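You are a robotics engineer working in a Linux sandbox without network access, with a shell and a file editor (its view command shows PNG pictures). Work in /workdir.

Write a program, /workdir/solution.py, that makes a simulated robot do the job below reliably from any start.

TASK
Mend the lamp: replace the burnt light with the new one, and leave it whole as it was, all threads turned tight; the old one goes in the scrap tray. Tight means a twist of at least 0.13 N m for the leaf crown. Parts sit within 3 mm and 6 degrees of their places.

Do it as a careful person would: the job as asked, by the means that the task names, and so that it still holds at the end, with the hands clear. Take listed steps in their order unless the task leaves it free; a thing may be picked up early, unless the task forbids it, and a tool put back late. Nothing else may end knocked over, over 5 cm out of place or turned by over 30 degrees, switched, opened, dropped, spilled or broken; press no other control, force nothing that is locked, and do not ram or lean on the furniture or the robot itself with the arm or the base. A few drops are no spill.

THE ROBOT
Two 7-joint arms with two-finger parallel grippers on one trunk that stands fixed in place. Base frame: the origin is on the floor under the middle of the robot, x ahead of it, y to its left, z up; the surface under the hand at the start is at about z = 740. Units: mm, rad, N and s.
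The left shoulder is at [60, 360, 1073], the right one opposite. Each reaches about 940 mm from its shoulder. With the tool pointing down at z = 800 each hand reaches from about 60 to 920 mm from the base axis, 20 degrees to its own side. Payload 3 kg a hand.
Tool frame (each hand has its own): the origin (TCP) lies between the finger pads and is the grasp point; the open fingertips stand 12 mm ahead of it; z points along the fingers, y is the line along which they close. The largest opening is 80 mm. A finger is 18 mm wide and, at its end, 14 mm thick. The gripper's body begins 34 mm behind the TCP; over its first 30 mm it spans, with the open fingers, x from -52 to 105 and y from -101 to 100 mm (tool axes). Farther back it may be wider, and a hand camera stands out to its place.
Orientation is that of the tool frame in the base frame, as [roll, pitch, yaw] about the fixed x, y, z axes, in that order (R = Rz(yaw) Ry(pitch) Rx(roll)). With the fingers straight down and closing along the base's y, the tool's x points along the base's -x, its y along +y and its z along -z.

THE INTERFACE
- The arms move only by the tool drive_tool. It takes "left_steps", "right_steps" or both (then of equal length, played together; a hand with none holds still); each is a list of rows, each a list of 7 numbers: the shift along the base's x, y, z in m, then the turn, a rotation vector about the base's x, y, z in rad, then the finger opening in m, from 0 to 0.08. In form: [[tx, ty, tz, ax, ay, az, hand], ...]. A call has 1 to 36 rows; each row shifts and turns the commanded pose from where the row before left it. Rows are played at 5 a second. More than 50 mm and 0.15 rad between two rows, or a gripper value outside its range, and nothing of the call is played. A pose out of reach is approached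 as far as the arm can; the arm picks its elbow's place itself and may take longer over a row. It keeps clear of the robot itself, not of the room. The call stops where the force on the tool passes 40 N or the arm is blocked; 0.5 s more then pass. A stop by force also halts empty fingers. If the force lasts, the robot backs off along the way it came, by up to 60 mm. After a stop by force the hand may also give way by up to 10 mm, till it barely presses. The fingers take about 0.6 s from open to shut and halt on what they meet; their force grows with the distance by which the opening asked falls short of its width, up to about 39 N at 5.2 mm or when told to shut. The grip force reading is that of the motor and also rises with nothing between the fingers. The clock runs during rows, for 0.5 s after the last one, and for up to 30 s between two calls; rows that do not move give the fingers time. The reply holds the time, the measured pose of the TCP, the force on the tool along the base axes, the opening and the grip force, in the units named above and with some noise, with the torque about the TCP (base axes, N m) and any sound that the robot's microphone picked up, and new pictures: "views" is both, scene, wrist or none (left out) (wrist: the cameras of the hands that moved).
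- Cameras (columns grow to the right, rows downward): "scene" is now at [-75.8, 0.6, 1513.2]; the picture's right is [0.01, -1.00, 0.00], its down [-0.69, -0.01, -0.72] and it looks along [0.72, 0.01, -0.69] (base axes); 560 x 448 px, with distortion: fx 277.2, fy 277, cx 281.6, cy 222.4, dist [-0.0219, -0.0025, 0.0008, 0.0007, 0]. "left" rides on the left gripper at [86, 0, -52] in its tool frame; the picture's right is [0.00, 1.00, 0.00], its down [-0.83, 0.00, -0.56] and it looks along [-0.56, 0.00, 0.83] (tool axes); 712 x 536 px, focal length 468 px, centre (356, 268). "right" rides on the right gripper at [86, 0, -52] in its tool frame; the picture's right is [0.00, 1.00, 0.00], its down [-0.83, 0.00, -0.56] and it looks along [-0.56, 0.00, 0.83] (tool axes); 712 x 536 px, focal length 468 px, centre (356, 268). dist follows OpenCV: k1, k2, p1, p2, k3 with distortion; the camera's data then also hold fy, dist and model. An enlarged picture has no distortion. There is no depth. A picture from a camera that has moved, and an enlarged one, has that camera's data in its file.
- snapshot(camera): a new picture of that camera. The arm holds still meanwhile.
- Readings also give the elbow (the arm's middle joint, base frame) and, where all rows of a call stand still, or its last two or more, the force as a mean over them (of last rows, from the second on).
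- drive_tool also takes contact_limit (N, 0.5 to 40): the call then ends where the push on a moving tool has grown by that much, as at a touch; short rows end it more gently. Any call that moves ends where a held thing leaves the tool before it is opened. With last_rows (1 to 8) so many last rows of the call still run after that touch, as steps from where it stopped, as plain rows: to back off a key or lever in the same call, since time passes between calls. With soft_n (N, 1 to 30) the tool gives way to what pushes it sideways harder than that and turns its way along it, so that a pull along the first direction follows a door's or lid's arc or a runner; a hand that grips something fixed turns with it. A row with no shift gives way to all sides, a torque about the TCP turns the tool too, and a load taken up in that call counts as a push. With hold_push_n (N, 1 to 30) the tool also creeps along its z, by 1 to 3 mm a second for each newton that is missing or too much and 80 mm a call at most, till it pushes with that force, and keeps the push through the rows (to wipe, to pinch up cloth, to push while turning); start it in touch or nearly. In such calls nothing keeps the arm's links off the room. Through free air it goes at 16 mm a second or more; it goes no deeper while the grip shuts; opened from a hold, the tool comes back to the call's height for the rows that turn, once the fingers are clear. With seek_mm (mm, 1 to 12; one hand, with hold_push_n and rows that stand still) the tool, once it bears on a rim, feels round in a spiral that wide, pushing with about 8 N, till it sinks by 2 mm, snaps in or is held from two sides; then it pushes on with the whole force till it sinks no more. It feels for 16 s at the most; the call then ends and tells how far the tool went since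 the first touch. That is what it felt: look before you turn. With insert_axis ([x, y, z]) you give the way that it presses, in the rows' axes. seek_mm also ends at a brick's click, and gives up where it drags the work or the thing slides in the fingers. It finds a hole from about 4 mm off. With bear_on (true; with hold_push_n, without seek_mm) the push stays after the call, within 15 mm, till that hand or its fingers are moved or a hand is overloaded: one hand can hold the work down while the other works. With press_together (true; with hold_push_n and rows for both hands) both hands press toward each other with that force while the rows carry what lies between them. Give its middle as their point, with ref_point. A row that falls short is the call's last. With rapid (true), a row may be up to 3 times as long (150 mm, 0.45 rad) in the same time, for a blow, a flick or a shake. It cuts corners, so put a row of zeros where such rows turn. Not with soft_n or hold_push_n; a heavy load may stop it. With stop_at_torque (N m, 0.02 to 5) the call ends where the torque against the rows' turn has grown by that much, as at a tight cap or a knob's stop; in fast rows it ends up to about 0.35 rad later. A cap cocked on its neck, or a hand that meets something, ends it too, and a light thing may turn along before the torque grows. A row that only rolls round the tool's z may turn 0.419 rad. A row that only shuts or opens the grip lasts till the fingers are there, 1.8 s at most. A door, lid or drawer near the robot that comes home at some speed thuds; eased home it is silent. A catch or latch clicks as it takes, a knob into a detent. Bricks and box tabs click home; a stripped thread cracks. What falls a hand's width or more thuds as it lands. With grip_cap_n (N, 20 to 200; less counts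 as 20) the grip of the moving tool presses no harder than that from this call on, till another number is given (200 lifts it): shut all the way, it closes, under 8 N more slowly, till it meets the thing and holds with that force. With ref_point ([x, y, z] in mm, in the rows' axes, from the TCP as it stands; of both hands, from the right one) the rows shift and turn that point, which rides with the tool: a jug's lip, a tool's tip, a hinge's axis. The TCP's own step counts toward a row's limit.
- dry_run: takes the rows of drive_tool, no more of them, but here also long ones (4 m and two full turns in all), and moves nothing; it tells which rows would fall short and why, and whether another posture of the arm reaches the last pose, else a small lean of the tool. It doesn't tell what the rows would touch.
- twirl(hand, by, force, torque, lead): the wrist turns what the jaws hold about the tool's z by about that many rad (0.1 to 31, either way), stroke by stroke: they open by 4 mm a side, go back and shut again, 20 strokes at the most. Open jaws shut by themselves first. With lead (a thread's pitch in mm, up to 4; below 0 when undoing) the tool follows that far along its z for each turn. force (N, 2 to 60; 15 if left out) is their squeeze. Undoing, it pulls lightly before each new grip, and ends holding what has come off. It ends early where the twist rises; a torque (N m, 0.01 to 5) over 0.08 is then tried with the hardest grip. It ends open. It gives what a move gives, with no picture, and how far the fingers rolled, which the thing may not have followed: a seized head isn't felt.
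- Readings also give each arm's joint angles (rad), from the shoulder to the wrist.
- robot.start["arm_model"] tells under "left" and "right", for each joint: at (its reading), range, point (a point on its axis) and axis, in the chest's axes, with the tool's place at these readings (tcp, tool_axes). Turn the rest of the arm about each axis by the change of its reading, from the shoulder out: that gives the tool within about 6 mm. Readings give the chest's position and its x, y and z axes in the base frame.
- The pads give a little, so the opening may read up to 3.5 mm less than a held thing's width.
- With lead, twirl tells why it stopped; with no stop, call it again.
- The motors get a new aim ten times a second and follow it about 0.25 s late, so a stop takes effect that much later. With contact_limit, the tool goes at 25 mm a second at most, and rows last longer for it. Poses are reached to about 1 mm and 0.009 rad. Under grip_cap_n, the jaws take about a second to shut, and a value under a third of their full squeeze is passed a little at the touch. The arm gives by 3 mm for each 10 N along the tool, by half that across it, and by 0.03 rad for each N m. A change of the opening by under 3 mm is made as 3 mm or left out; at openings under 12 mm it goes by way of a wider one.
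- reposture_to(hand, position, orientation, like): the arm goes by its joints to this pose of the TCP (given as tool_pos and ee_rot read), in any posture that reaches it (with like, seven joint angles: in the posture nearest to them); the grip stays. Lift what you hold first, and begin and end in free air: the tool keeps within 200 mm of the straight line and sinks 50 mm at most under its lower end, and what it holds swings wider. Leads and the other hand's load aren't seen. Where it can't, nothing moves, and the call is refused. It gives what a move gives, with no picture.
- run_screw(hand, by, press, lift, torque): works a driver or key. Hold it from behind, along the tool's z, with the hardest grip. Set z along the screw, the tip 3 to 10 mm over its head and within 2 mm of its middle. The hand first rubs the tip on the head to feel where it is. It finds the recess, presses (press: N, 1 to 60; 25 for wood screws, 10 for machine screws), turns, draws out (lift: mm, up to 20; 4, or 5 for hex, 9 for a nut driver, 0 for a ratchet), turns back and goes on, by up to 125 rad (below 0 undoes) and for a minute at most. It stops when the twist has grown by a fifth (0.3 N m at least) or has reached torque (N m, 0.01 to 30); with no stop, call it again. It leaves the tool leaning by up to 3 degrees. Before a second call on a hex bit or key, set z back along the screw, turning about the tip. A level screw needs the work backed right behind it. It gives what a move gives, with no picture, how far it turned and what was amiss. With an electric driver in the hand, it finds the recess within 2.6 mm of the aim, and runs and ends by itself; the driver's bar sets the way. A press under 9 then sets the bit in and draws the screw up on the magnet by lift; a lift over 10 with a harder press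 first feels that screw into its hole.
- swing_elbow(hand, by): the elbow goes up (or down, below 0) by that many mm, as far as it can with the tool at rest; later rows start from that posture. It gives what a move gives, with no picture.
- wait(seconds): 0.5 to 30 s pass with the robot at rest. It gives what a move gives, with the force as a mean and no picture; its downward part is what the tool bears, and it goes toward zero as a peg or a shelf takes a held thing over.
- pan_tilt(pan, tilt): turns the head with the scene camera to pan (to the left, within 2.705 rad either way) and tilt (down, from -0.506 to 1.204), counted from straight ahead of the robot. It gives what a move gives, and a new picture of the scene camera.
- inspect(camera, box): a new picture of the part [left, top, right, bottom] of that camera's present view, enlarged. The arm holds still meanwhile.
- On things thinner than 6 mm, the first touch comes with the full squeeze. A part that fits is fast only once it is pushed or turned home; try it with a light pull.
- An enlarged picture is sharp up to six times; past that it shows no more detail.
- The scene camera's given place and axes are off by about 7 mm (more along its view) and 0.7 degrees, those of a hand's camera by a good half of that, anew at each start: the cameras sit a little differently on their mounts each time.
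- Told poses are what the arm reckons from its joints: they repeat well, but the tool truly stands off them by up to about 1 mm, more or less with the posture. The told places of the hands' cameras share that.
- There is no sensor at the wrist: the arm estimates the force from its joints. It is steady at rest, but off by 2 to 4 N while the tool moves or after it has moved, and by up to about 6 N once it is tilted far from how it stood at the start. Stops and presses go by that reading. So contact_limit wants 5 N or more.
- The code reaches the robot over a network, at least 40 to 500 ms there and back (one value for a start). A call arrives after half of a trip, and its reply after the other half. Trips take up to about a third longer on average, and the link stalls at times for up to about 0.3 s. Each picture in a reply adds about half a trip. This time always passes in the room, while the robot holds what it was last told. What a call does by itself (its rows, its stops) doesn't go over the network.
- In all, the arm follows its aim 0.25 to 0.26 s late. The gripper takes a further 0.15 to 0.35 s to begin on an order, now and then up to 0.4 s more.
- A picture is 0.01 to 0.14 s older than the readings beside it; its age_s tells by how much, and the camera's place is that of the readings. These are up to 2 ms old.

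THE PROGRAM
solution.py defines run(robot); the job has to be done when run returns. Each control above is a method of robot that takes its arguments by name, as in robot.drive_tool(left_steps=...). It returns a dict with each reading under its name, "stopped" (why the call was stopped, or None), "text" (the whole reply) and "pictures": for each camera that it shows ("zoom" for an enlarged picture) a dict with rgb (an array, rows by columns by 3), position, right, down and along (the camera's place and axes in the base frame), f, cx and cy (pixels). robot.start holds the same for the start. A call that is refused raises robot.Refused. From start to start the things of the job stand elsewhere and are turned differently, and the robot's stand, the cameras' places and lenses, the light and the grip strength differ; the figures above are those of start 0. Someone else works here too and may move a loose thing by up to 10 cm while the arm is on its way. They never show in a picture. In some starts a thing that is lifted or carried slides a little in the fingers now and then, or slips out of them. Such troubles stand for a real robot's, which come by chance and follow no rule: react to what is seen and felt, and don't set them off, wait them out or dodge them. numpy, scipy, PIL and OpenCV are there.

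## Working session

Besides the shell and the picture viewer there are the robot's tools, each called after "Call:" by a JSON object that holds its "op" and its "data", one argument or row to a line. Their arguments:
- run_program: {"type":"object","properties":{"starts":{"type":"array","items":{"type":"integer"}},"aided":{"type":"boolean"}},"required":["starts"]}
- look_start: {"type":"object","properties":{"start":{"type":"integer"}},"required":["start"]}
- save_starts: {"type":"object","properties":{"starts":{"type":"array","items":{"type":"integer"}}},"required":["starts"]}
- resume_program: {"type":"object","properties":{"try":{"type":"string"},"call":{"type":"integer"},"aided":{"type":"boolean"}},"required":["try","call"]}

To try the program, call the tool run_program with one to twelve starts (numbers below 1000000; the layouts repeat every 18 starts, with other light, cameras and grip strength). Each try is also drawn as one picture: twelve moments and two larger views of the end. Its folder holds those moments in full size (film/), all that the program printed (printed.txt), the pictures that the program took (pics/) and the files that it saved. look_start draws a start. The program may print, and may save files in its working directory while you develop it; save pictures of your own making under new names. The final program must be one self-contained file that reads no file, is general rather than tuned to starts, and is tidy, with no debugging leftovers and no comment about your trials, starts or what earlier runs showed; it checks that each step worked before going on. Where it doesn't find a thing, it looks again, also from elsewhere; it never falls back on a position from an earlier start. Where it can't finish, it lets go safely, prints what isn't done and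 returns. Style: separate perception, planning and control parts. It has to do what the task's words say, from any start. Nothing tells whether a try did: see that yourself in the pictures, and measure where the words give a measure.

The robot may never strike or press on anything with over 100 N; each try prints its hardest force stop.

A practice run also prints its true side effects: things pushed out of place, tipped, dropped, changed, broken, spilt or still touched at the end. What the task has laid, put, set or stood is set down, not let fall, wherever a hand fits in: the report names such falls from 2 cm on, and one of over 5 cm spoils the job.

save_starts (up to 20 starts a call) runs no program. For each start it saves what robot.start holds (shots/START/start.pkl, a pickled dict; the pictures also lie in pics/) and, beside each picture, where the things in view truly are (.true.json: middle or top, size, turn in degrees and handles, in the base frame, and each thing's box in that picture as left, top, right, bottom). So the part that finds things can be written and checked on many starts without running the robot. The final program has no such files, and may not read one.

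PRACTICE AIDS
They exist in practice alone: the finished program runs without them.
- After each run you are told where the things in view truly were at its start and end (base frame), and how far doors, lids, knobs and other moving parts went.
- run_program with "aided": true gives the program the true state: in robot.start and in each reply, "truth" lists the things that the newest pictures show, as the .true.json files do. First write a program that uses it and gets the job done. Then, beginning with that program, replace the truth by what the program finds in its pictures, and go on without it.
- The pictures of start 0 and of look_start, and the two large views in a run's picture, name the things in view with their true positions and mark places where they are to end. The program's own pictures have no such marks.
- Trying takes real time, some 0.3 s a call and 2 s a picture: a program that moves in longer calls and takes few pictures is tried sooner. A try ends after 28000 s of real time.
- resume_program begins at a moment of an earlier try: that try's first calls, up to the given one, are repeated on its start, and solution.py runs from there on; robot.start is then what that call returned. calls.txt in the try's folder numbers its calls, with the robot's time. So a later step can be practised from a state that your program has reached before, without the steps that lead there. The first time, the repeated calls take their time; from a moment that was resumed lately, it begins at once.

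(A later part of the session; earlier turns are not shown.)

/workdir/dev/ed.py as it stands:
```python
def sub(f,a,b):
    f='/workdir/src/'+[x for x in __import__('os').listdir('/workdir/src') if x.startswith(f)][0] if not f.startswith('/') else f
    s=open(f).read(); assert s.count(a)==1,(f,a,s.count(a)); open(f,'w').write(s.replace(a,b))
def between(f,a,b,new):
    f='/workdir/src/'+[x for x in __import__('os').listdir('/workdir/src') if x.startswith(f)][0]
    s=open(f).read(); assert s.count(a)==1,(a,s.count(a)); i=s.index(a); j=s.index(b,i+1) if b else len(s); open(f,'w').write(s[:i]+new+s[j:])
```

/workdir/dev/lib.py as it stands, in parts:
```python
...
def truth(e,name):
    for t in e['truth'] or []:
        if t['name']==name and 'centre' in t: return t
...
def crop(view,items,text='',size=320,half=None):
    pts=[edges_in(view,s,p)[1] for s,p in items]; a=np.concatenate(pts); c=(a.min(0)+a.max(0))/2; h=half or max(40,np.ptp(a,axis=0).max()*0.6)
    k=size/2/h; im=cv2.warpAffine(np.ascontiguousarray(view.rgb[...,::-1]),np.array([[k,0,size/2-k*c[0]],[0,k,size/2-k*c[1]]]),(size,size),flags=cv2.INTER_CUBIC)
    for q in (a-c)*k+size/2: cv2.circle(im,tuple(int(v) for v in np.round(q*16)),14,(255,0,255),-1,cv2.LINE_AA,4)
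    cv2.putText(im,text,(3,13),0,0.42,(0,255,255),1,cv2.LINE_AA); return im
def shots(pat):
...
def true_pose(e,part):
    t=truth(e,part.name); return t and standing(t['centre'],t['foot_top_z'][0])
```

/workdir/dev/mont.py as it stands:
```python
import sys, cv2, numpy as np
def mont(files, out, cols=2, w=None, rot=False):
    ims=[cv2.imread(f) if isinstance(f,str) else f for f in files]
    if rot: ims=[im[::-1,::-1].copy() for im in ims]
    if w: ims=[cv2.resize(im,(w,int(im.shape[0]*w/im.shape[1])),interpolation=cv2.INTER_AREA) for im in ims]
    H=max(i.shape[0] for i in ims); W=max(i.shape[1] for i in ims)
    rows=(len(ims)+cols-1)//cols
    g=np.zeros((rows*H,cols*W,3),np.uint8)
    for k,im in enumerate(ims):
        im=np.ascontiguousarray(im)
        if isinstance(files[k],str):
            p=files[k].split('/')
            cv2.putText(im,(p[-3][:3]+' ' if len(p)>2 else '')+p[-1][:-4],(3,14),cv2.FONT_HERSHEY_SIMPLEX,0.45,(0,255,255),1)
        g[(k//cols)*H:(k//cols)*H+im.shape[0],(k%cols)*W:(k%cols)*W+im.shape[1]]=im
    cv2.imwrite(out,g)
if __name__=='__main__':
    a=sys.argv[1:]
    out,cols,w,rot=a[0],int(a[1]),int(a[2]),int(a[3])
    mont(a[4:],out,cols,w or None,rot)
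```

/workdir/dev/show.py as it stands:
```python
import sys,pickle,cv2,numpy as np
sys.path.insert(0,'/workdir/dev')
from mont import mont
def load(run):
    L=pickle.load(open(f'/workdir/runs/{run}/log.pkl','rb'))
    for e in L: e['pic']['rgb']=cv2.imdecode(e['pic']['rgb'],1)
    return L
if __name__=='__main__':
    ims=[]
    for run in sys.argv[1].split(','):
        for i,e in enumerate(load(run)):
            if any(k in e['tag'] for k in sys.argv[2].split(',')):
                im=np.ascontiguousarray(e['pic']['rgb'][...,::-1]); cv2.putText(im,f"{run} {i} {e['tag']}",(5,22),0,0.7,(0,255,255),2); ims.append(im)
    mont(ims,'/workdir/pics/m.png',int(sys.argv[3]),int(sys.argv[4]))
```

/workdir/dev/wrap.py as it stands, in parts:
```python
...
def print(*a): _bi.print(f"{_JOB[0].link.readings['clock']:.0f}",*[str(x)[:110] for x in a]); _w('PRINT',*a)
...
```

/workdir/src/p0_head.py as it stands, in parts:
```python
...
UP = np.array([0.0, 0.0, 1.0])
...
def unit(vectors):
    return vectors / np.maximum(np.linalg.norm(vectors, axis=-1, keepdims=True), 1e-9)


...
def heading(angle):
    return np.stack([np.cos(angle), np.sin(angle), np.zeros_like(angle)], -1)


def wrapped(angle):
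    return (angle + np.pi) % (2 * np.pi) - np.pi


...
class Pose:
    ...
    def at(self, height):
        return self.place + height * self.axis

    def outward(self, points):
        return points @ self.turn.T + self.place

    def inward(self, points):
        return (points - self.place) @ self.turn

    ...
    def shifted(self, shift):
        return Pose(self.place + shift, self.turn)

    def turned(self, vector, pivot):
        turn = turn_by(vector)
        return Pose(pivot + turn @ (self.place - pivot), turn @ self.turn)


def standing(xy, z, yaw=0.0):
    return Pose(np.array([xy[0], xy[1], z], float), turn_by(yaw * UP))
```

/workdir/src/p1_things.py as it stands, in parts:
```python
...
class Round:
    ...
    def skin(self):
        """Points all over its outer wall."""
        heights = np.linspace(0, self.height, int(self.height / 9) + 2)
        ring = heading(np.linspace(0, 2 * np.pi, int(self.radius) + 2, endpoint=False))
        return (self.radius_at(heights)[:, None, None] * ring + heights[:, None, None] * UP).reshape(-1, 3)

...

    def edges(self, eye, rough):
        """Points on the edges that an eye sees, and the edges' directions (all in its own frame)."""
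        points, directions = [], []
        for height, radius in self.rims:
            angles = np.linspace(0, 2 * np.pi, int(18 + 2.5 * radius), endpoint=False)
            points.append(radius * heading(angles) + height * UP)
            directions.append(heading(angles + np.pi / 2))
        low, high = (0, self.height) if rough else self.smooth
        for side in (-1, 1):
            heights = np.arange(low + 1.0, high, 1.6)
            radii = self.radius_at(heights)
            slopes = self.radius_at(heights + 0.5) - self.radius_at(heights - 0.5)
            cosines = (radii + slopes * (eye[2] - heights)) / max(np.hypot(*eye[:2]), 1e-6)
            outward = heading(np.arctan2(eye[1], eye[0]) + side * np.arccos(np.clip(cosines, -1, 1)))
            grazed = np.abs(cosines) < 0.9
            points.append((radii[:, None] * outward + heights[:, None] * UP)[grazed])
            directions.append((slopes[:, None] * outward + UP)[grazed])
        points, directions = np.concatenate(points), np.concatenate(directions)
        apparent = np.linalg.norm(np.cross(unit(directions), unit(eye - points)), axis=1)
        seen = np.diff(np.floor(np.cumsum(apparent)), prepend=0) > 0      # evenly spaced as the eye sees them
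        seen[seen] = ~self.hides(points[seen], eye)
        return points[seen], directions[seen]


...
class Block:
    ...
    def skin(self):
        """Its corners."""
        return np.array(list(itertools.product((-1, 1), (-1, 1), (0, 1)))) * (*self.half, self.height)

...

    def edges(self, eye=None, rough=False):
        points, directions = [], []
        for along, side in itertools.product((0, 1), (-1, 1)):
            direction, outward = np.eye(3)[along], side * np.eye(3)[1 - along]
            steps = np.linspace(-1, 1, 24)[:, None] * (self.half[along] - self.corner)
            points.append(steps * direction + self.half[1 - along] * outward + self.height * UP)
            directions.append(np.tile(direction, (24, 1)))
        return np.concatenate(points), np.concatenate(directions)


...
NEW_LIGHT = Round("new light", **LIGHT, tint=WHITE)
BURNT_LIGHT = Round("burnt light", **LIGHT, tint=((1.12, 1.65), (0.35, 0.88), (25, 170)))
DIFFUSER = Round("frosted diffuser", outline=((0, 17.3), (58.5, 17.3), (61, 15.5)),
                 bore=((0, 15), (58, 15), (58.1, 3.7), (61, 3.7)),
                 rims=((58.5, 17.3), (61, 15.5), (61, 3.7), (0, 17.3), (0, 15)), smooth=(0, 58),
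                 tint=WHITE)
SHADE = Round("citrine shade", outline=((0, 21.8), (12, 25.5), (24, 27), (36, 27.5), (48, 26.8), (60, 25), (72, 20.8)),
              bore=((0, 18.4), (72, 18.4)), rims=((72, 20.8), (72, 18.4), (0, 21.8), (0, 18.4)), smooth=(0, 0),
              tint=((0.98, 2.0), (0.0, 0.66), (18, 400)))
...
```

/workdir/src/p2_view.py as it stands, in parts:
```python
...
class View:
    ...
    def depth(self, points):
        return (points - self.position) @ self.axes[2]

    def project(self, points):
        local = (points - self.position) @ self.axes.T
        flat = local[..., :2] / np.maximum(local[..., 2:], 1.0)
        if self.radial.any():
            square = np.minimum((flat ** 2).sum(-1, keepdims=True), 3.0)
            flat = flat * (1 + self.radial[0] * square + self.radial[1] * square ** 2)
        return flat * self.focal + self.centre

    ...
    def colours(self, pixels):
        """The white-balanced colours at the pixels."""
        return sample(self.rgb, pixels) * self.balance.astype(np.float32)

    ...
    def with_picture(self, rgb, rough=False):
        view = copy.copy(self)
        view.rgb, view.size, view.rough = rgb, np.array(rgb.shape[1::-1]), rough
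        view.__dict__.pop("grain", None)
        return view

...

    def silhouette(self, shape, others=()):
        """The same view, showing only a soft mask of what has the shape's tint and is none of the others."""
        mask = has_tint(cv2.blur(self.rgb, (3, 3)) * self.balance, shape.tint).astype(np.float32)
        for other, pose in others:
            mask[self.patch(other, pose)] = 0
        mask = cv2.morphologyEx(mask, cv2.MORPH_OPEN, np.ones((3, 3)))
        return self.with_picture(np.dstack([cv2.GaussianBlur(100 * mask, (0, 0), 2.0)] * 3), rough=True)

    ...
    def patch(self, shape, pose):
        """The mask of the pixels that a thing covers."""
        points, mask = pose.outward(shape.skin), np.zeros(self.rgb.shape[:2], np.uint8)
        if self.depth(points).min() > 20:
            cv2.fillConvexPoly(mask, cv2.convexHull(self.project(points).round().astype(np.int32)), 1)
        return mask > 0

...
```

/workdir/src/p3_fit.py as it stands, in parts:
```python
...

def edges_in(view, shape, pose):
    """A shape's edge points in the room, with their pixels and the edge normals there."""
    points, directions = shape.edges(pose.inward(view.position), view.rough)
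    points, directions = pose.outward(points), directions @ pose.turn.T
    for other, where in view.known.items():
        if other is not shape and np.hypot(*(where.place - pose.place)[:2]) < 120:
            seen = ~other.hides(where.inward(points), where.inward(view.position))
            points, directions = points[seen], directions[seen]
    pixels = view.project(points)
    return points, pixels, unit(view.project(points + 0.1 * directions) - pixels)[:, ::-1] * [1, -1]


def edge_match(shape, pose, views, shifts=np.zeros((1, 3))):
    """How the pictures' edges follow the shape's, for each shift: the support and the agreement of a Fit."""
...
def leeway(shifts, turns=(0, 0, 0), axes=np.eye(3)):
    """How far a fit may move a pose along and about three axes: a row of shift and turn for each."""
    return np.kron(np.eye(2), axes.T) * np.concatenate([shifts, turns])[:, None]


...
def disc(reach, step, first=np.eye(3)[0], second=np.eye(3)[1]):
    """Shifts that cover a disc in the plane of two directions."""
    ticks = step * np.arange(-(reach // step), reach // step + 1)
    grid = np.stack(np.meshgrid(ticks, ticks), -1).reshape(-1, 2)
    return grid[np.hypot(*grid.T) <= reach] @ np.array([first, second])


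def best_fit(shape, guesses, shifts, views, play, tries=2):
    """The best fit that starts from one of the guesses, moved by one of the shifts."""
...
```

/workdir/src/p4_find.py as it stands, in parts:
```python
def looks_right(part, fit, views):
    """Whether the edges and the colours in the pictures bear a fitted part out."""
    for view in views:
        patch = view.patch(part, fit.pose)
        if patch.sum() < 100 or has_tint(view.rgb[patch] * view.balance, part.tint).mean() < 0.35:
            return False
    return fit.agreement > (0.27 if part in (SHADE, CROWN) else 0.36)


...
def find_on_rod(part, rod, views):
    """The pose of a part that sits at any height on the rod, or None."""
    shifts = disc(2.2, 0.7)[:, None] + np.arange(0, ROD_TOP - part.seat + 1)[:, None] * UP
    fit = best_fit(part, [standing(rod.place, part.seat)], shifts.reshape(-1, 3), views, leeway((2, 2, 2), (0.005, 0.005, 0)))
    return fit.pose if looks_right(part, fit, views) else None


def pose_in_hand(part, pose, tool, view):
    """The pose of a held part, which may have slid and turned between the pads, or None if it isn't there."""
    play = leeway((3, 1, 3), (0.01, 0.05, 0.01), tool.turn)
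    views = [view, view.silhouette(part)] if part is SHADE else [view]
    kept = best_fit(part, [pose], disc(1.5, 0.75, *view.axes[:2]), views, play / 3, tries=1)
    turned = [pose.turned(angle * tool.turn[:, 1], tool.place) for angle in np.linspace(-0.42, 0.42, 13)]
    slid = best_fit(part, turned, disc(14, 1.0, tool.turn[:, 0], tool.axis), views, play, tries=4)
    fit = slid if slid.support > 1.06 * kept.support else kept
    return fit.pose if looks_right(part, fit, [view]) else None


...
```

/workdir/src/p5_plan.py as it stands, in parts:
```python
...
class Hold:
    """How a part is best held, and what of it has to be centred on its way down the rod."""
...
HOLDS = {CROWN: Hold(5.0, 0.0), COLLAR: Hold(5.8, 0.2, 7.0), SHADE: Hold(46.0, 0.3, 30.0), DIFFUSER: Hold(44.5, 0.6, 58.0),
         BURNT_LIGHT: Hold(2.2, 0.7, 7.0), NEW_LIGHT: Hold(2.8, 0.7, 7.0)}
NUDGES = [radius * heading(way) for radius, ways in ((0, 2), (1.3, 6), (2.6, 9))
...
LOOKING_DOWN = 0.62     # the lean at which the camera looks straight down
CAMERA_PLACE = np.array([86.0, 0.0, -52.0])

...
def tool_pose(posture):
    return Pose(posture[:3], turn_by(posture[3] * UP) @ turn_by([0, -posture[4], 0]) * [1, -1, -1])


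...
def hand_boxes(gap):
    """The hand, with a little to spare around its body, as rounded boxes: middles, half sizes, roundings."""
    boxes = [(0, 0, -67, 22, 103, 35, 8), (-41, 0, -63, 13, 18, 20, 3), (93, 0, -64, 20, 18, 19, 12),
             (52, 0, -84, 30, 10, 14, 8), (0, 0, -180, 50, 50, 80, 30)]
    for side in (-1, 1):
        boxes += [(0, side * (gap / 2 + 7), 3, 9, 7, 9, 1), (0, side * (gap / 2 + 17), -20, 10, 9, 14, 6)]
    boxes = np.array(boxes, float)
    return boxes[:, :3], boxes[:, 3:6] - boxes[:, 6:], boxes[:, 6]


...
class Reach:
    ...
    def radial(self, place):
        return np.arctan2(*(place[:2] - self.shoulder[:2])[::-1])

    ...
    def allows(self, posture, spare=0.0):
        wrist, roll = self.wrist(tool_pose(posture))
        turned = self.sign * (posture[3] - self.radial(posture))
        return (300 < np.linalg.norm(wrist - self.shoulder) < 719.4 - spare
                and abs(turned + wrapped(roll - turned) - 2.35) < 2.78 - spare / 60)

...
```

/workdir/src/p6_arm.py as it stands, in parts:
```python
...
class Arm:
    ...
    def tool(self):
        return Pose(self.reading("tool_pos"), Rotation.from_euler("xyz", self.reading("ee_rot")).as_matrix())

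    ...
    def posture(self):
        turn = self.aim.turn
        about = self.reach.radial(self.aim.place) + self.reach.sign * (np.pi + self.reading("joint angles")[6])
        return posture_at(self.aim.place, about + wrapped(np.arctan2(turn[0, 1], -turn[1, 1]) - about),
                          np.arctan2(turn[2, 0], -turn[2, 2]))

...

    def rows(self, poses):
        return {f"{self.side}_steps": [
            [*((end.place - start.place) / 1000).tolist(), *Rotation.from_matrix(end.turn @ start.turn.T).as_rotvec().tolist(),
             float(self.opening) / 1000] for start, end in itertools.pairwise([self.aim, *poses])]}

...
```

View /workdir/pics/m.png

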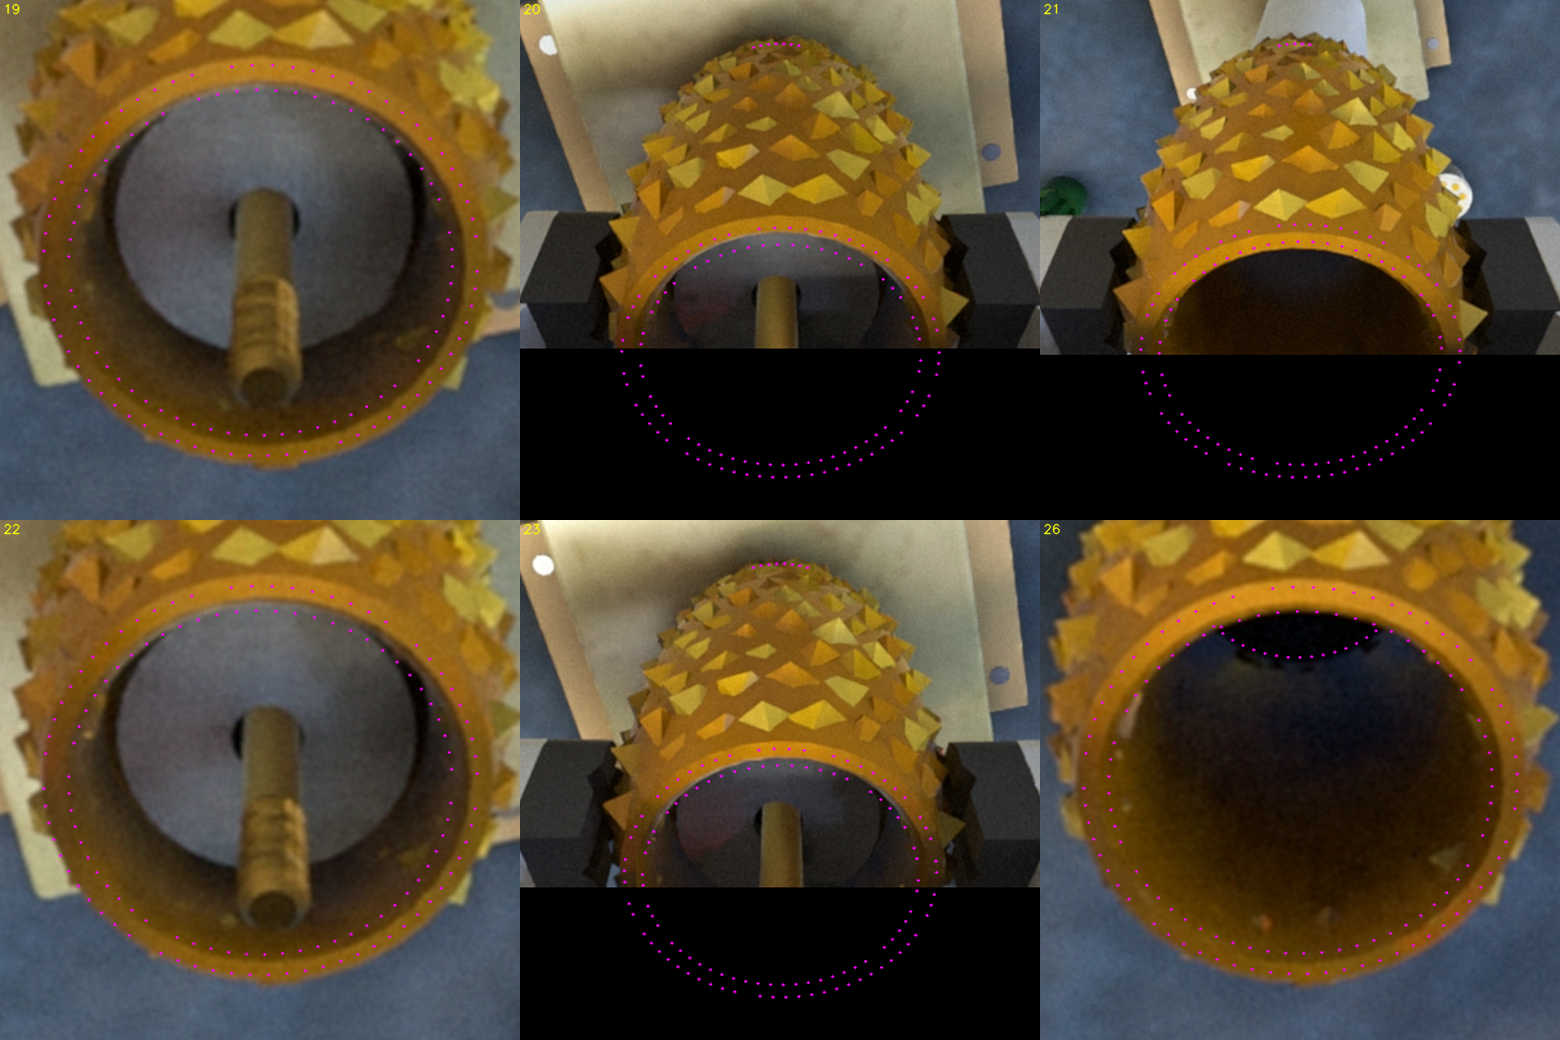

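```bash
cd /workdir && cat > dev/t_sh2.py <<'E'
from lib import *
import dataclasses
E=[e for e in shots('010_start[015]') if truth(e,SHADE.name) and e['tag'].endswith('confirm look') and np.hypot(*(np.array(truth(e,SHADE.name)['centre'])-e['p'])[:2])<15 and e['p'][2]-truth(e,SHADE.name)['centre'][2]<90 and truth(e,SHADE.name)['tilt']==0]
print(len(E))
for e in E[:8]:
    p=true_pose(e,SHADE); v=e['view']; v.known={}
    S=dataclasses.replace(SHADE,outline=SHADE.outline[:-1]+((72,21.7),),bore=((0,19.3),(72,19.3)),rims=((72,21.7),(72,19.3)))
    f=best_fit(S,[p],disc(3,.4),[v],leeway((3,3,.01)))
    rs=np.arange(17.5,23.5,.1); a=np.linspace(0,2*np.pi,120)
    c=v.colours(v.project(f.pose.outward(rs[:,None,None]*heading(a)+72*UP))); g=np.median(np.linalg.norm(c[3:]-c[:-3],axis=2),1); r=(rs[3:]+rs[:-3])/2
    print(e['run'],e['i'],f.agreement.round(2),f.pose.place-p.place,r[r<20.5][g[r<20.5].argmax()].round(2),r[r>20.5][g[r>20.5].argmax()].round(2))
E
python dev/t_sh2.py; grep -h "SEE\|PRINT" runs/010_start3/log.txt | grep -i "shade\|diffuser" | cut -c5-150 | sed -n 10,34p
```

```text
8
010_start0 19 0.75 [-0.21 -0.3  -0.  ] 19.35 21.65
010_start0 22 0.74 [ 0.06 -0.82  0.  ] 19.35 21.65
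010_start0 26 0.76 [-0.13 -0.08 -0.  ] 19.35 21.55
010_start1 19 0.82 [-0.27 -1.01 -0.  ] 19.35 21.65
010_start1 23 0.83 [ 0.2 -1.4 -0. ] 19.45 21.65
010_start5 19 0.76 [ 0.61 -0.13  0.  ] 19.45 21.65
010_start5 23 0.74 [ 0.35  0.15 -0.  ] 19.35 21.65
010_start5 44 0.8 [0.17 0.35 0.  ] 19.45 21.65
 SEE pose_in_hand frosted diffuser [562.9, -124.3, 779.5] tilt 0.0  ERR [-0.2, 0.9] z 779.0 tilt 0 ag [0.86] 0.4s
 SEE confirm frosted diffuser [563.0, -124.7, 740.6] tilt 0.0  ERR [-0.1, 1.3] z 740.0 tilt 0 ag [0.89] 0.1s
 SEE confirm frosted diffuser [563.2, -124.6, 740.2] tilt 0.0  ERR [0.2, 1.4] z 740.0 tilt 0 ag [0.89] 0.1s
 SEE pose_in_hand frosted diffuser [563.8, -124.5, 740.5] tilt 0.0  ERR [0.8, 1.5] z 740.0 tilt 0 ag [0.84] 0.4s
 SEE pose_in_hand frosted diffuser [784.5, 12.2, 872.5] tilt 0.0  ERR [-0.5, 1.2] z 872.0 tilt 0 ag [0.75] 0.4s
 SEE find_on_rod frosted diffuser [784.6, 12.2, 768.3] tilt 0.1  ERR [-0.4, 1.2] z 768.0 tilt 0 ag [0.67] 0.2s
 SEE confirm citrine shade [561.0, 19.6, 744.9] tilt 0.0  ERR [2.4, -0.5] z 740.0 tilt 0 ag [0.78] 0.1s
 SEE pose_in_hand citrine shade [561.4, 20.0, 744.1] tilt 0.0  ERR [2.0, -0.4] z 740.0 tilt 0 ag [0.47] 0.8s
 SEE pose_in_hand citrine shade [786.6, 10.9, 873.1] tilt 0.0  ERR [2.4, 0.1] z 868.0 tilt 2 ag [0.44] 0.8s
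 SEE pose_in_hand citrine shade [786.8, 10.6, 771.1] tilt 0.0  ERR [2.1, -0.5] z 768.0 tilt 0 ag [0.51] 0.8s
 SEE pose_in_hand citrine shade [786.7, 10.3, 771.0] tilt 0.0  ERR [2.9, 0.3] z 768.0 tilt 0 ag [0.51] 0.8s
 SEE pose_in_hand citrine shade [788.6, 10.3, 771.4] tilt 0.0  ERR [2.7, -0.6] z 768.0 tilt 0 ag [0.55] 0.8s
 SEE pose_in_hand citrine shade [787.6, 11.5, 771.2] tilt 0.0  ERR [2.6, -0.4] z 768.0 tilt 0 ag [0.55] 1.0s
 SEE pose_in_hand citrine shade [785.9, 11.7, 771.2] tilt 0.0  ERR [2.1, -0.2] z 768.0 tilt 0 ag [0.54] 0.6s
 SEE pose_in_hand citrine shade [785.6, 10.2, 771.5] tilt 0.0  ERR [2.8, -0.6] z 768.0 tilt 0 ag [0.55] 0.9s
 SEE pose_in_hand citrine shade [785.9, 9.0, 771.1] tilt 0.0  ERR [2.0, 0.1] z 768.0 tilt 0 ag [0.57] 0.9s
 SEE pose_in_hand citrine shade [786.9, 9.5, 771.4] tilt 0.0  ERR [2.1, -0.5] z 768.0 tilt 0 ag [0.57] 0.9s
 SEE pose_in_hand citrine shade [789.9, 10.3, 771.2] tilt 0.0  ERR [1.9, -0.6] z 768.0 tilt 0 ag [0.55] 1.0s
 SEE pose_in_hand citrine shade [789.3, 12.2, 771.4] tilt 0.0  ERR [2.4, -0.7] z 768.0 tilt 0 ag [0.56] 0.8s
 SEE pose_in_hand citrine shade [787.7, 12.1, 774.1] tilt 0.0  ERR [2.5, -0.4] z 770.0 tilt 1 ag [0.55] 0.9s
 SEE pose_in_hand citrine shade [786.6, 12.1, 771.5] tilt 0.0  ERR [2.4, -0.5] z 768.0 tilt 1 ag [0.56] 0.8s
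 SEE pose_in_hand citrine shade [785.1, 11.1, 774.0] tilt 0.0  ERR [2.1, -0.7] z 771.0 tilt 0 ag [0.56] 1.0s
 SEE pose_in_hand citrine shade [784.3, 9.9, 773.9] tilt 0.0  ERR [1.5, 0.1] z 771.0 tilt 0 ag [0.57] 0.8s
 SEE pose_in_hand citrine shade [786.1, 8.2, 771.1] tilt 0.0  ERR [2.0, -0.6] z 768.0 tilt 0 ag [0.56] 0.9s
 SEE pose_in_hand citrine shade [787.4, 8.6, 771.0] tilt 0.0  ERR [2.3, -0.2] z 768.0 tilt 0 ag [0.57] 0.9s
```

```bash
cd /workdir/dev && python - <<'E'
from ed import *
sub('p1','''outline=((0, 21.8), (12, 25.5), (24, 27), (36, 27.5), (48, 26.8), (60, 25), (72, 20.8)),
              bore=((0, 18.4), (72, 18.4)), rims=((72, 20.8), (72, 18.4), (0, 21.8), (0, 18.4)), smooth=(0, 0),''',
'''outline=((0, 21.7), (12, 25.5), (24, 27), (36, 27.5), (48, 27), (60, 25.5), (72, 21.7)),
              bore=((0, 19.4), (72, 19.4)), rims=((72, 21.7), (72, 19.4), (0, 21.7), (0, 19.4)), smooth=(0, 0),''')
E
cd ..; cat > dev/t_sh2.py <<'E'
from lib import *
ims=[]
for e in shots('010_start[0135]'):
    if e['load'] and e['load'][0] is SHADE and 'look_in_hand' in e['tag'] and (e['run'][-1]!='3' or 'lift' in e['tag']):
        v=e['view']; t=truth(e,SHADE.name); tp=true_pose(e,SHADE)
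        p=pose_in_hand(SHADE,tp.shifted(np.random.randn(3)*.7),e['tool'],v); v.known[SHADE]=p
        s=f"{e['run']} {e['i']} {e['tag'].split()[-3]} {p.at(36)-t['centre']} {np.degrees(p.tilt):.1f} {t['tilt']}"
        if 'lift' in e['tag']:
            rod=standing(e['foot'].place,768); v.known.pop(NEW_LIGHT,None); v.known.pop(BURNT_LIGHT,None)
            f=best_fit(DIFFUSER,[rod],disc(2.2,.7),[v],leeway((2,2,1))); d=find_on_rod(DIFFUSER,rod,[v]); s+=f" | {f.agreement:.2f} {f.support:.0f} {d and d.place}"
            ims.append(crop(v,[(SHADE,p),(DIFFUSER,f.pose)],str(e['i']),size=400))
        print(s)
mont(ims[:8],'pics/m.png',4)
E
python dev/t_sh2.py
```

```text
010_start0 20 grasp [ 0.86 -0.26 -0.22] 0.3 0
010_start0 21 lift [-0.42 -0.71 -3.1 ] 4.0 2 | 0.22 2 None
010_start0 23 grasp [ 0.86 -0.35  0.01] 0.9 0
010_start0 24 lift [ 0.9  -0.71 -1.11] 1.4 2 | 0.59 39 [733.8  208.43 769.27]
010_start0 25 carry [ 0.52 -0.53  0.17] 2.3 1
010_start1 20 grasp [ 0.55 -0.89 -0.84] 1.0 0
010_start1 21 lift [ 0.63 -0.67  0.52] 0.7 1 | 0.61 41 [634.07  10.22 770.52]
010_start1 22 carry [-0.28 -1.19 -0.52] 2.3 2
010_start3 21 lift [0.51 0.87 0.47] 0.4 0 | 0.59 40 [784.99  10.99 771.8 ]
010_start3 74 lift [ 0.24  0.95 -0.17] 0.6 0 | 0.38 12 None
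010_start3 94 lift [-0.26  0.09  0.35] 0.8 0 | 0.52 29 None
010_start3 114 lift [-0.32  0.33 -1.95] 2.2 0 | 0.58 22 None
010_start3 139 lift [-13.44   5.96   3.33] 19.5 0 | 0.21 2 None
010_start3 159 lift [0.22 1.   0.32] 0.5 0 | 0.46 23 None
010_start3 180 lift [-0.29  1.5   1.07] 0.9 0 | 0.42 18 None
010_start5 20 grasp [ 1.17 -0.17 -0.35] 1.3 0
010_start5 21 lift [ 0.5  -0.13  1.11] 0.5 0 | 0.53 33 [735.03 110.83 772.08]
010_start5 22 carry [ 0.51 -0.52  0.48] 1.5 1
010_start5 45 grasp [ 0.9  -0.51  0.48] 1.0 0
010_start5 46 thread [0.71 0.64 0.38] 1.2 1
010_start5 47 thread [ 1.54 -0.43  0.15] 1.3 0
010_start5 48 thread [ 1.23 -0.32 -0.21] 1.3 0
010_start5 49 thread [ 0.56  0.99 -1.13] 0.6 1
010_start5 50 thread [1.19 0.52 0.1 ] 1.2 0
010_start5 51 thread [ 0.58  0.91 -0.5 ] 0.6 1
010_start5 52 thread [-0.14  0.67 -0.25] 0.2 1
010_start5 53 thread [-0.16  0.63 -0.16] 0.3 1
010_start5 54 thread [ 0.23 -0.12  0.03] 0.7 0
010_start5 55 thread [-0.31 -0.03  0.06] 0.3 0
010_start5 56 thread [1.61 0.07 0.2 ] 2.0 0
010_start5 57 thread [ 0.46 -0.19  0.23] 0.8 1
010_start5 58 thread [0.33 0.36 0.29] 0.3 1
010_start5 59 thread [ 1.48 -0.05  0.49] 2.6 1
010_start5 60 thread [0.52 0.25 0.26] 0.4 0
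010_start5 61 thread [ 1.17 -0.08  0.09] 0.4 0
010_start5 62 thread [0.67 0.76 0.36] 0.3 0
010_start5 63 thread [1.26 0.58 0.42] 0.6 0
010_start5 64 lift [ 0.88 -0.98 -0.21] 0.8 2 | 0.54 11 None
```

View /workdir/pics/m.png

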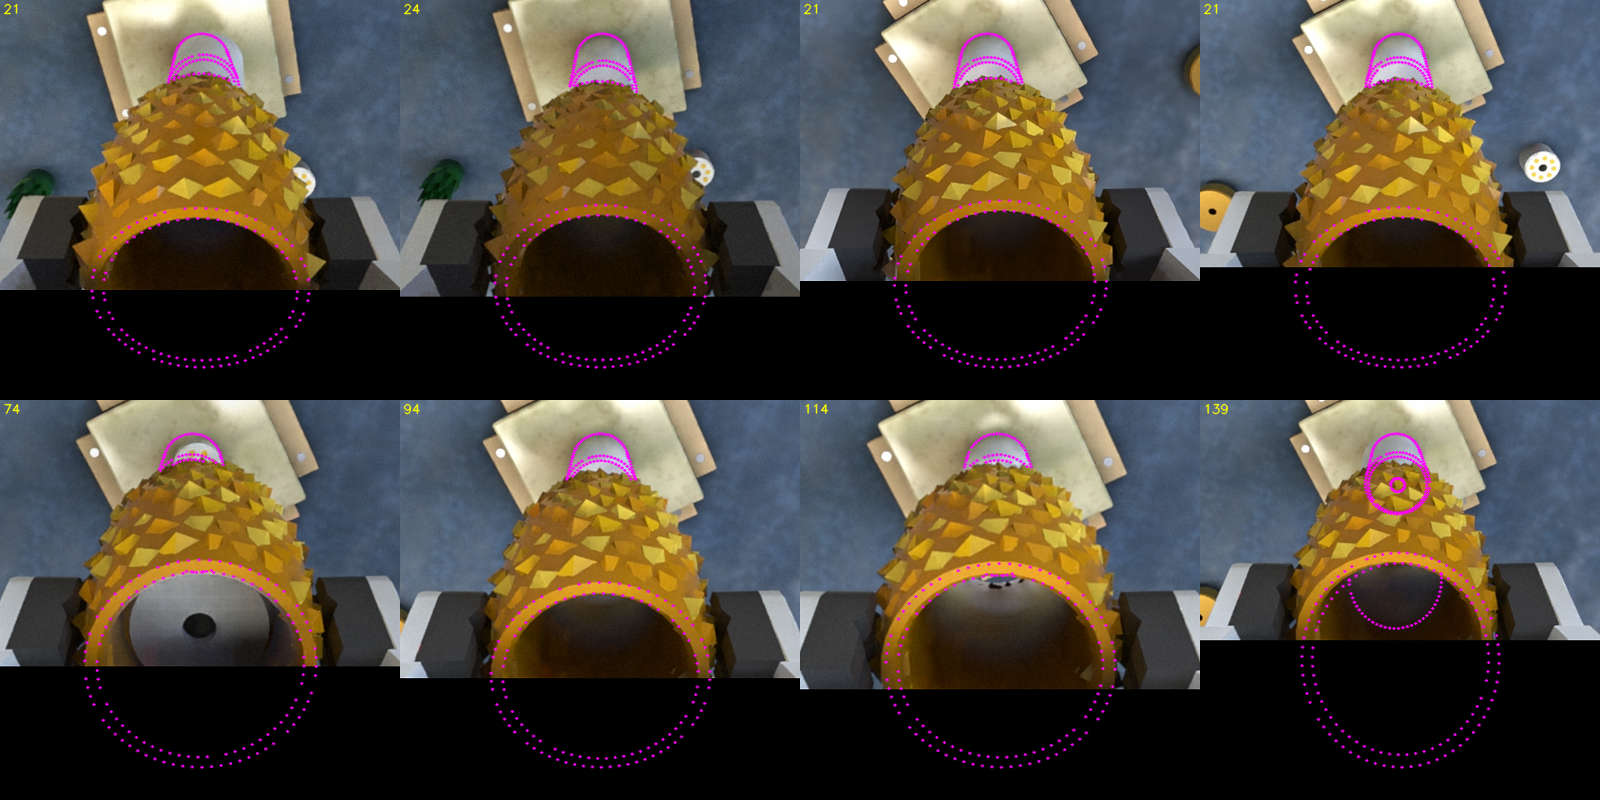

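```bash
cd /workdir; cat > dev/t_sh3.py <<'E'
from lib import *
ims=[]
for e in shots('010_start3'):
    if e['i'] in (139,114):
        v=e['view']; tp=true_pose(e,SHADE); m=v.silhouette(SHADE); tool=e['tool']
        play = leeway((3, 1, 3), (0.01, 0.05, 0.01), tool.turn)
        for a in (0,-.2,-.35,.2,.35):
            f=best_fit(SHADE,[tp.turned(a*tool.turn[:,1],tool.place)],disc(14,1,tool.turn[:,0],tool.axis),[v,m],play)
            print(e['i'],a,np.degrees(f.pose.tilt).round(1),np.ravel(edge_match(SHADE,f.pose,[v])),np.ravel(edge_match(SHADE,f.pose,[m])))
            if e['i']==139 and a in(0,.35,-.35): ims.append(crop(m.with_picture((m.rgb*2).astype(np.uint8),True),[(SHADE,f.pose)],str(a),size=400))
mont(ims[:8],'pics/m.png',3)
E
python dev/t_sh3.py
```

```text
114 0 0.4 [44.61  0.77] [2.48 0.22]
114 -0.2 11.0 [25.5   0.47] [-6.33  0.14]
114 -0.35 18.6 [21.24  0.4 ] [9.64 0.28]
114 0.2 10.6 [27.18  0.51] [-8.12  0.14]
114 0.35 20.0 [16.95  0.42] [-11.43   0.11]
139 0 1.4 [23.57  0.61] [13.22  0.35]
139 -0.2 12.1 [23.94  0.5 ] [-4.64  0.15]
139 -0.35 19.0 [21.29  0.43] [15.05  0.35]
139 0.2 11.4 [7.66 0.51] [14.22  0.41]
139 0.35 19.5 [13.45  0.38] [-9.56  0.13]
```

View /workdir/pics/m.png

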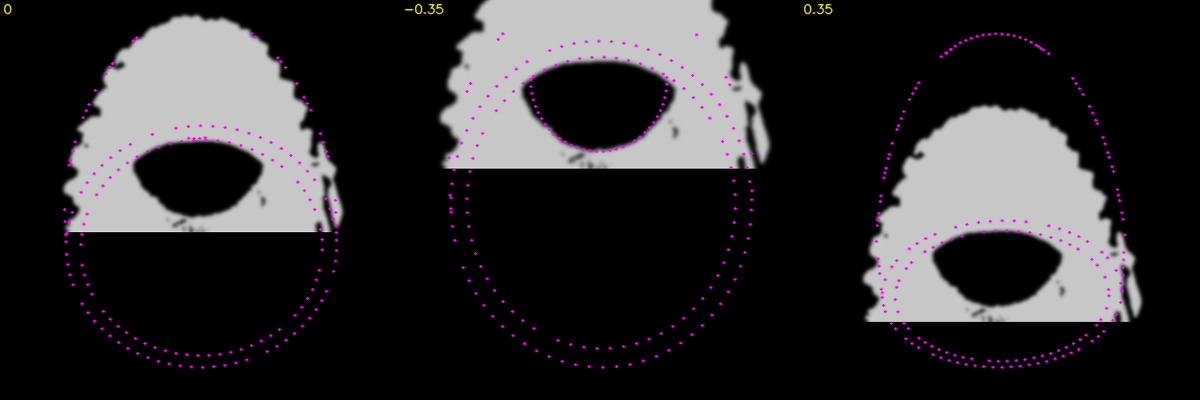

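```bash
cd /workdir/dev && python - <<'E'
from ed import *
sub('p1','def edges(self, eye, rough):','def edges(self, eye):')
sub('p1','''        low, high = (0, self.height) if rough else self.smooth
        for side in (-1, 1):
            heights = np.arange(low + 1.0, high, 1.6)''','''        for side in (-1, 1):
            heights = np.arange(self.smooth[0] + 1.0, self.smooth[1], 1.6)''')
sub('p1','def edges(self, eye=None, rough=False):','def edges(self, eye=None):')
sub('p3','''def edges_in(view, shape, pose):
    """A shape's edge points in the room, with their pixels and the edge normals there."""
    points, directions = shape.edges(pose.inward(view.position), view.rough)
''','''def outline_in(view, shape, pose):
    """Points around a shape's silhouette, and its directions there (in the shape's own frame)."""
    pixels = view.project(pose.outward(shape.skin))
    hull = cv2.convexHull(pixels.astype(np.float32), returnPoints=False)[:, 0]
    hull = np.append(hull, hull[0])
    lengths = np.linalg.norm(np.diff(pixels[hull], axis=0), axis=1) * max(view.depth(pose.place), 1.0) / view.focal[0]
    around = np.append(0, np.cumsum(lengths))
    steps = np.arange(0.5, min(around[-1], 400), 1.6)
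    points = np.stack([np.interp(steps, around, values) for values in shape.skin[hull].T], -1)
    return points, unit(np.diff(shape.skin[hull], axis=0))[np.searchsorted(around, steps) - 1]


def edges_in(view, shape, pose):
    """A shape's edge points in the room, with their pixels and the edge normals there."""
    points, directions = outline_in(view, shape, pose) if view.rough else shape.edges(pose.inward(view.position))
''')
sub('p2','''    def silhouette(self, shape, others=()):''','''    def silhouette(self, shape, others=(), smoothing=3):''')
sub('p2','''shape.tint).astype(np.float32)
        for other''','''shape.tint).astype(np.uint8)
        for other''')
sub('p2','''        mask = cv2.morphologyEx(mask, cv2.MORPH_OPEN, np.ones((3, 3)))
''','''        mask = cv2.medianBlur(cv2.morphologyEx(mask, cv2.MORPH_OPEN, np.ones((3, 3))), smoothing).astype(np.float32)
''')
sub('p4','view.silhouette(part)] if','view.silhouette(part, smoothing=21)] if')
sub('p4','''        patch = view.patch(part, fit.pose)
''','''        patch = view.patch(part, fit.pose)
        for other, pose in view.known.items():
            if other is not part and view.depth(pose.at(other.height / 2)) < view.depth(fit.pose.at(part.height / 2)) - 20:
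                patch &= ~view.patch(other, pose)
''')
sub('p5','''        turned = self.sign * (posture[3] - self.radial(posture))
        return (300 < np.linalg.norm(wrist - self.shoulder) < 719.4 - spare
                and abs(turned + wrapped(roll - turned) - 2.35) < 2.78 - spare / 60)''','''        turned, span = self.sign * (posture[3] - self.radial(posture)), np.linalg.norm(wrist - self.shoulder)
        if not 300 < span < UPPER_ARM + FOREARM - spare:
            return False
        forearm = np.arccos(min((FOREARM ** 2 + span ** 2 - UPPER_ARM ** 2) / (2 * FOREARM * span), 1)) + 0.21
        bend = np.arccos(unit(wrist - self.shoulder) @ tool.axis) - forearm
        return bend > -0.53 + spare / 150 and abs(turned + wrapped(roll - turned) - 2.35) < 2.78 - spare / 60''')
sub('p5','''        wrist, roll = self.wrist(tool_pose(posture))
''','''        """Whether the arm is long enough, and its wrist bends and rolls far enough."""
        tool = tool_pose(posture)
        wrist, roll = self.wrist(tool)
''')
sub('p5','''CAMERA_PLACE = ''','''UPPER_ARM, FOREARM = 326.6, 392.8
CAMERA_PLACE = ''')
sub('p5','NEW_LIGHT: Hold(2.8, 0.7, 7.0)','NEW_LIGHT: Hold(2.8, 0.6, 7.0)')
sub('p6','''    def rows(self, poses):
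''','''    def rows(self, poses):
        """The robot's rows for some poses; in whole tenths of a millimetre, so that no rounding adds up."""
''')
sub('p6','(end.place - start.place) / 1000','(end.place.round(1) - start.place.round(1)) / 1000')
E
cd ..; python dev/t_sh2.py | grep -v thread; cat dev/t_find.py | head -40
```

```text
010_start0 20 grasp [ 2.65 -0.78  2.23] 0.6 0
010_start0 21 lift [ 1.72 -0.52  1.58] 2.3 2 | 0.21 1 None
010_start0 23 grasp [ 1.51 -0.6   1.17] 0.8 0
010_start0 24 lift [ 1.18 -1.    0.22] 2.2 2 | 0.58 39 [733.68 208.49 768.62]
010_start0 25 carry [ 0.53 -0.65  0.74] 2.0 1
010_start1 20 grasp [ 1.23 -1.53  0.83] 0.7 0
010_start1 21 lift [ 0.26 -0.67 -0.41] 1.0 1 | 0.61 41 [634.08  10.22 770.56]
010_start1 22 carry [-0.27 -1.36  0.09] 1.9 2
010_start3 21 lift [0.25 0.72 0.11] 0.5 0 | 0.59 40 [784.99  10.99 771.8 ]
010_start3 74 lift [ 0.82  0.13 -0.03] 1.8 0 | 0.58 12 [784.5   14.92 773.07]
010_start3 94 lift [ 0.76 -0.38  2.61] 0.6 0 | 0.55 30 [786.22  10.32 774.29]
010_start3 114 lift [-0.14  0.77 -0.05] 0.5 0 | 0.52 21 [785.76  10.48 774.76]
010_start3 139 lift [0.61 0.5  0.27] 1.0 0 | 0.34 10 [785.59   9.42 785.77]
010_start3 159 lift [1.01 0.47 0.1 ] 0.8 0 | 0.52 25 [785.65  10.05 780.29]
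010_start3 180 lift [0.79 0.79 0.97] 0.8 0 | 0.48 20 [785.94  11.34 783.76]
010_start5 20 grasp [ 2.14 -0.67  1.57] 0.9 0
010_start5 21 lift [ 0.78 -0.41  1.85] 0.3 0 | 0.54 34 [734.75 110.95 770.13]
010_start5 22 carry [ 0.5  -0.76  0.57] 1.5 1
010_start5 45 grasp [ 0.96 -0.6   0.69] 0.9 0
010_start5 64 lift [ 0.26 -0.66 -0.28] 0.3 2 | 0.52 13 [733.84 110.25 785.48]
from lib import *
cases={'008_start0':[(67,DIFFUSER),(76,DIFFUSER),(77,CROWN),(68,SHADE)],'008_start11':[(77,COLLAR),(77,CROWN),(76,DIFFUSER),(76,NEW_LIGHT),(76,COLLAR),(76,CROWN)],'009_start5':[(31,DIFFUSER),(5,NEW_LIGHT),(4,NEW_LIGHT),(2,NEW_LIGHT),(26,COLLAR),(26,BURNT_LIGHT)],'009_start6':[(46,BURNT_LIGHT),(42,BURNT_LIGHT),(42,NEW_LIGHT),(42,CROWN),(42,DIFFUSER),(42,SHADE),(42,COLLAR),(32,DIFFUSER),(32,COLLAR)]}
ims=[]
for run,cs in cases.items():
    F={e['i']:e for e in frames(run)}
    foot=standing(truth(F[7],'marble lamp foot')['centre'],740)
    for i,s in cs:
        e=F[i]; v=e['view']; c=v.on_level(v.centre,740)[:2]; t0=time.time(); t=truth(e,s.name)
        fl=level_grid(c-250,c+250,4,740); fl[fl[...,0]>foot.place[0]+130,2]=np.nan
        if run>'009': fl[FOOT.covers(foot.inward(fl)),2]=768
        p=find_part(s,[v],fl,[(CLEAT,foot@c) for c in CLEAT_PLACES],[(FOOT,foot)]*(run>'009'))
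        ag=edge_match(s,p,[v,v.silhouette(s)]) if p else 0
        print(run,i,s.name,t and (t['centre'],t['tilt']),p and (p.at(s.height/2).round(),round(np.degrees(p.tilt)),np.ravel(ag)),round(time.time()-t0,1))
        if p: ims.append(crop(v,[(s,p)],f'{run[2:]}:{i} {s.name}',240))
ims.append(crop(v,[(CLEAT,foot@c) for c in CLEAT_PLACES],'',240))
mont(ims,'pics/m.png',7)
```

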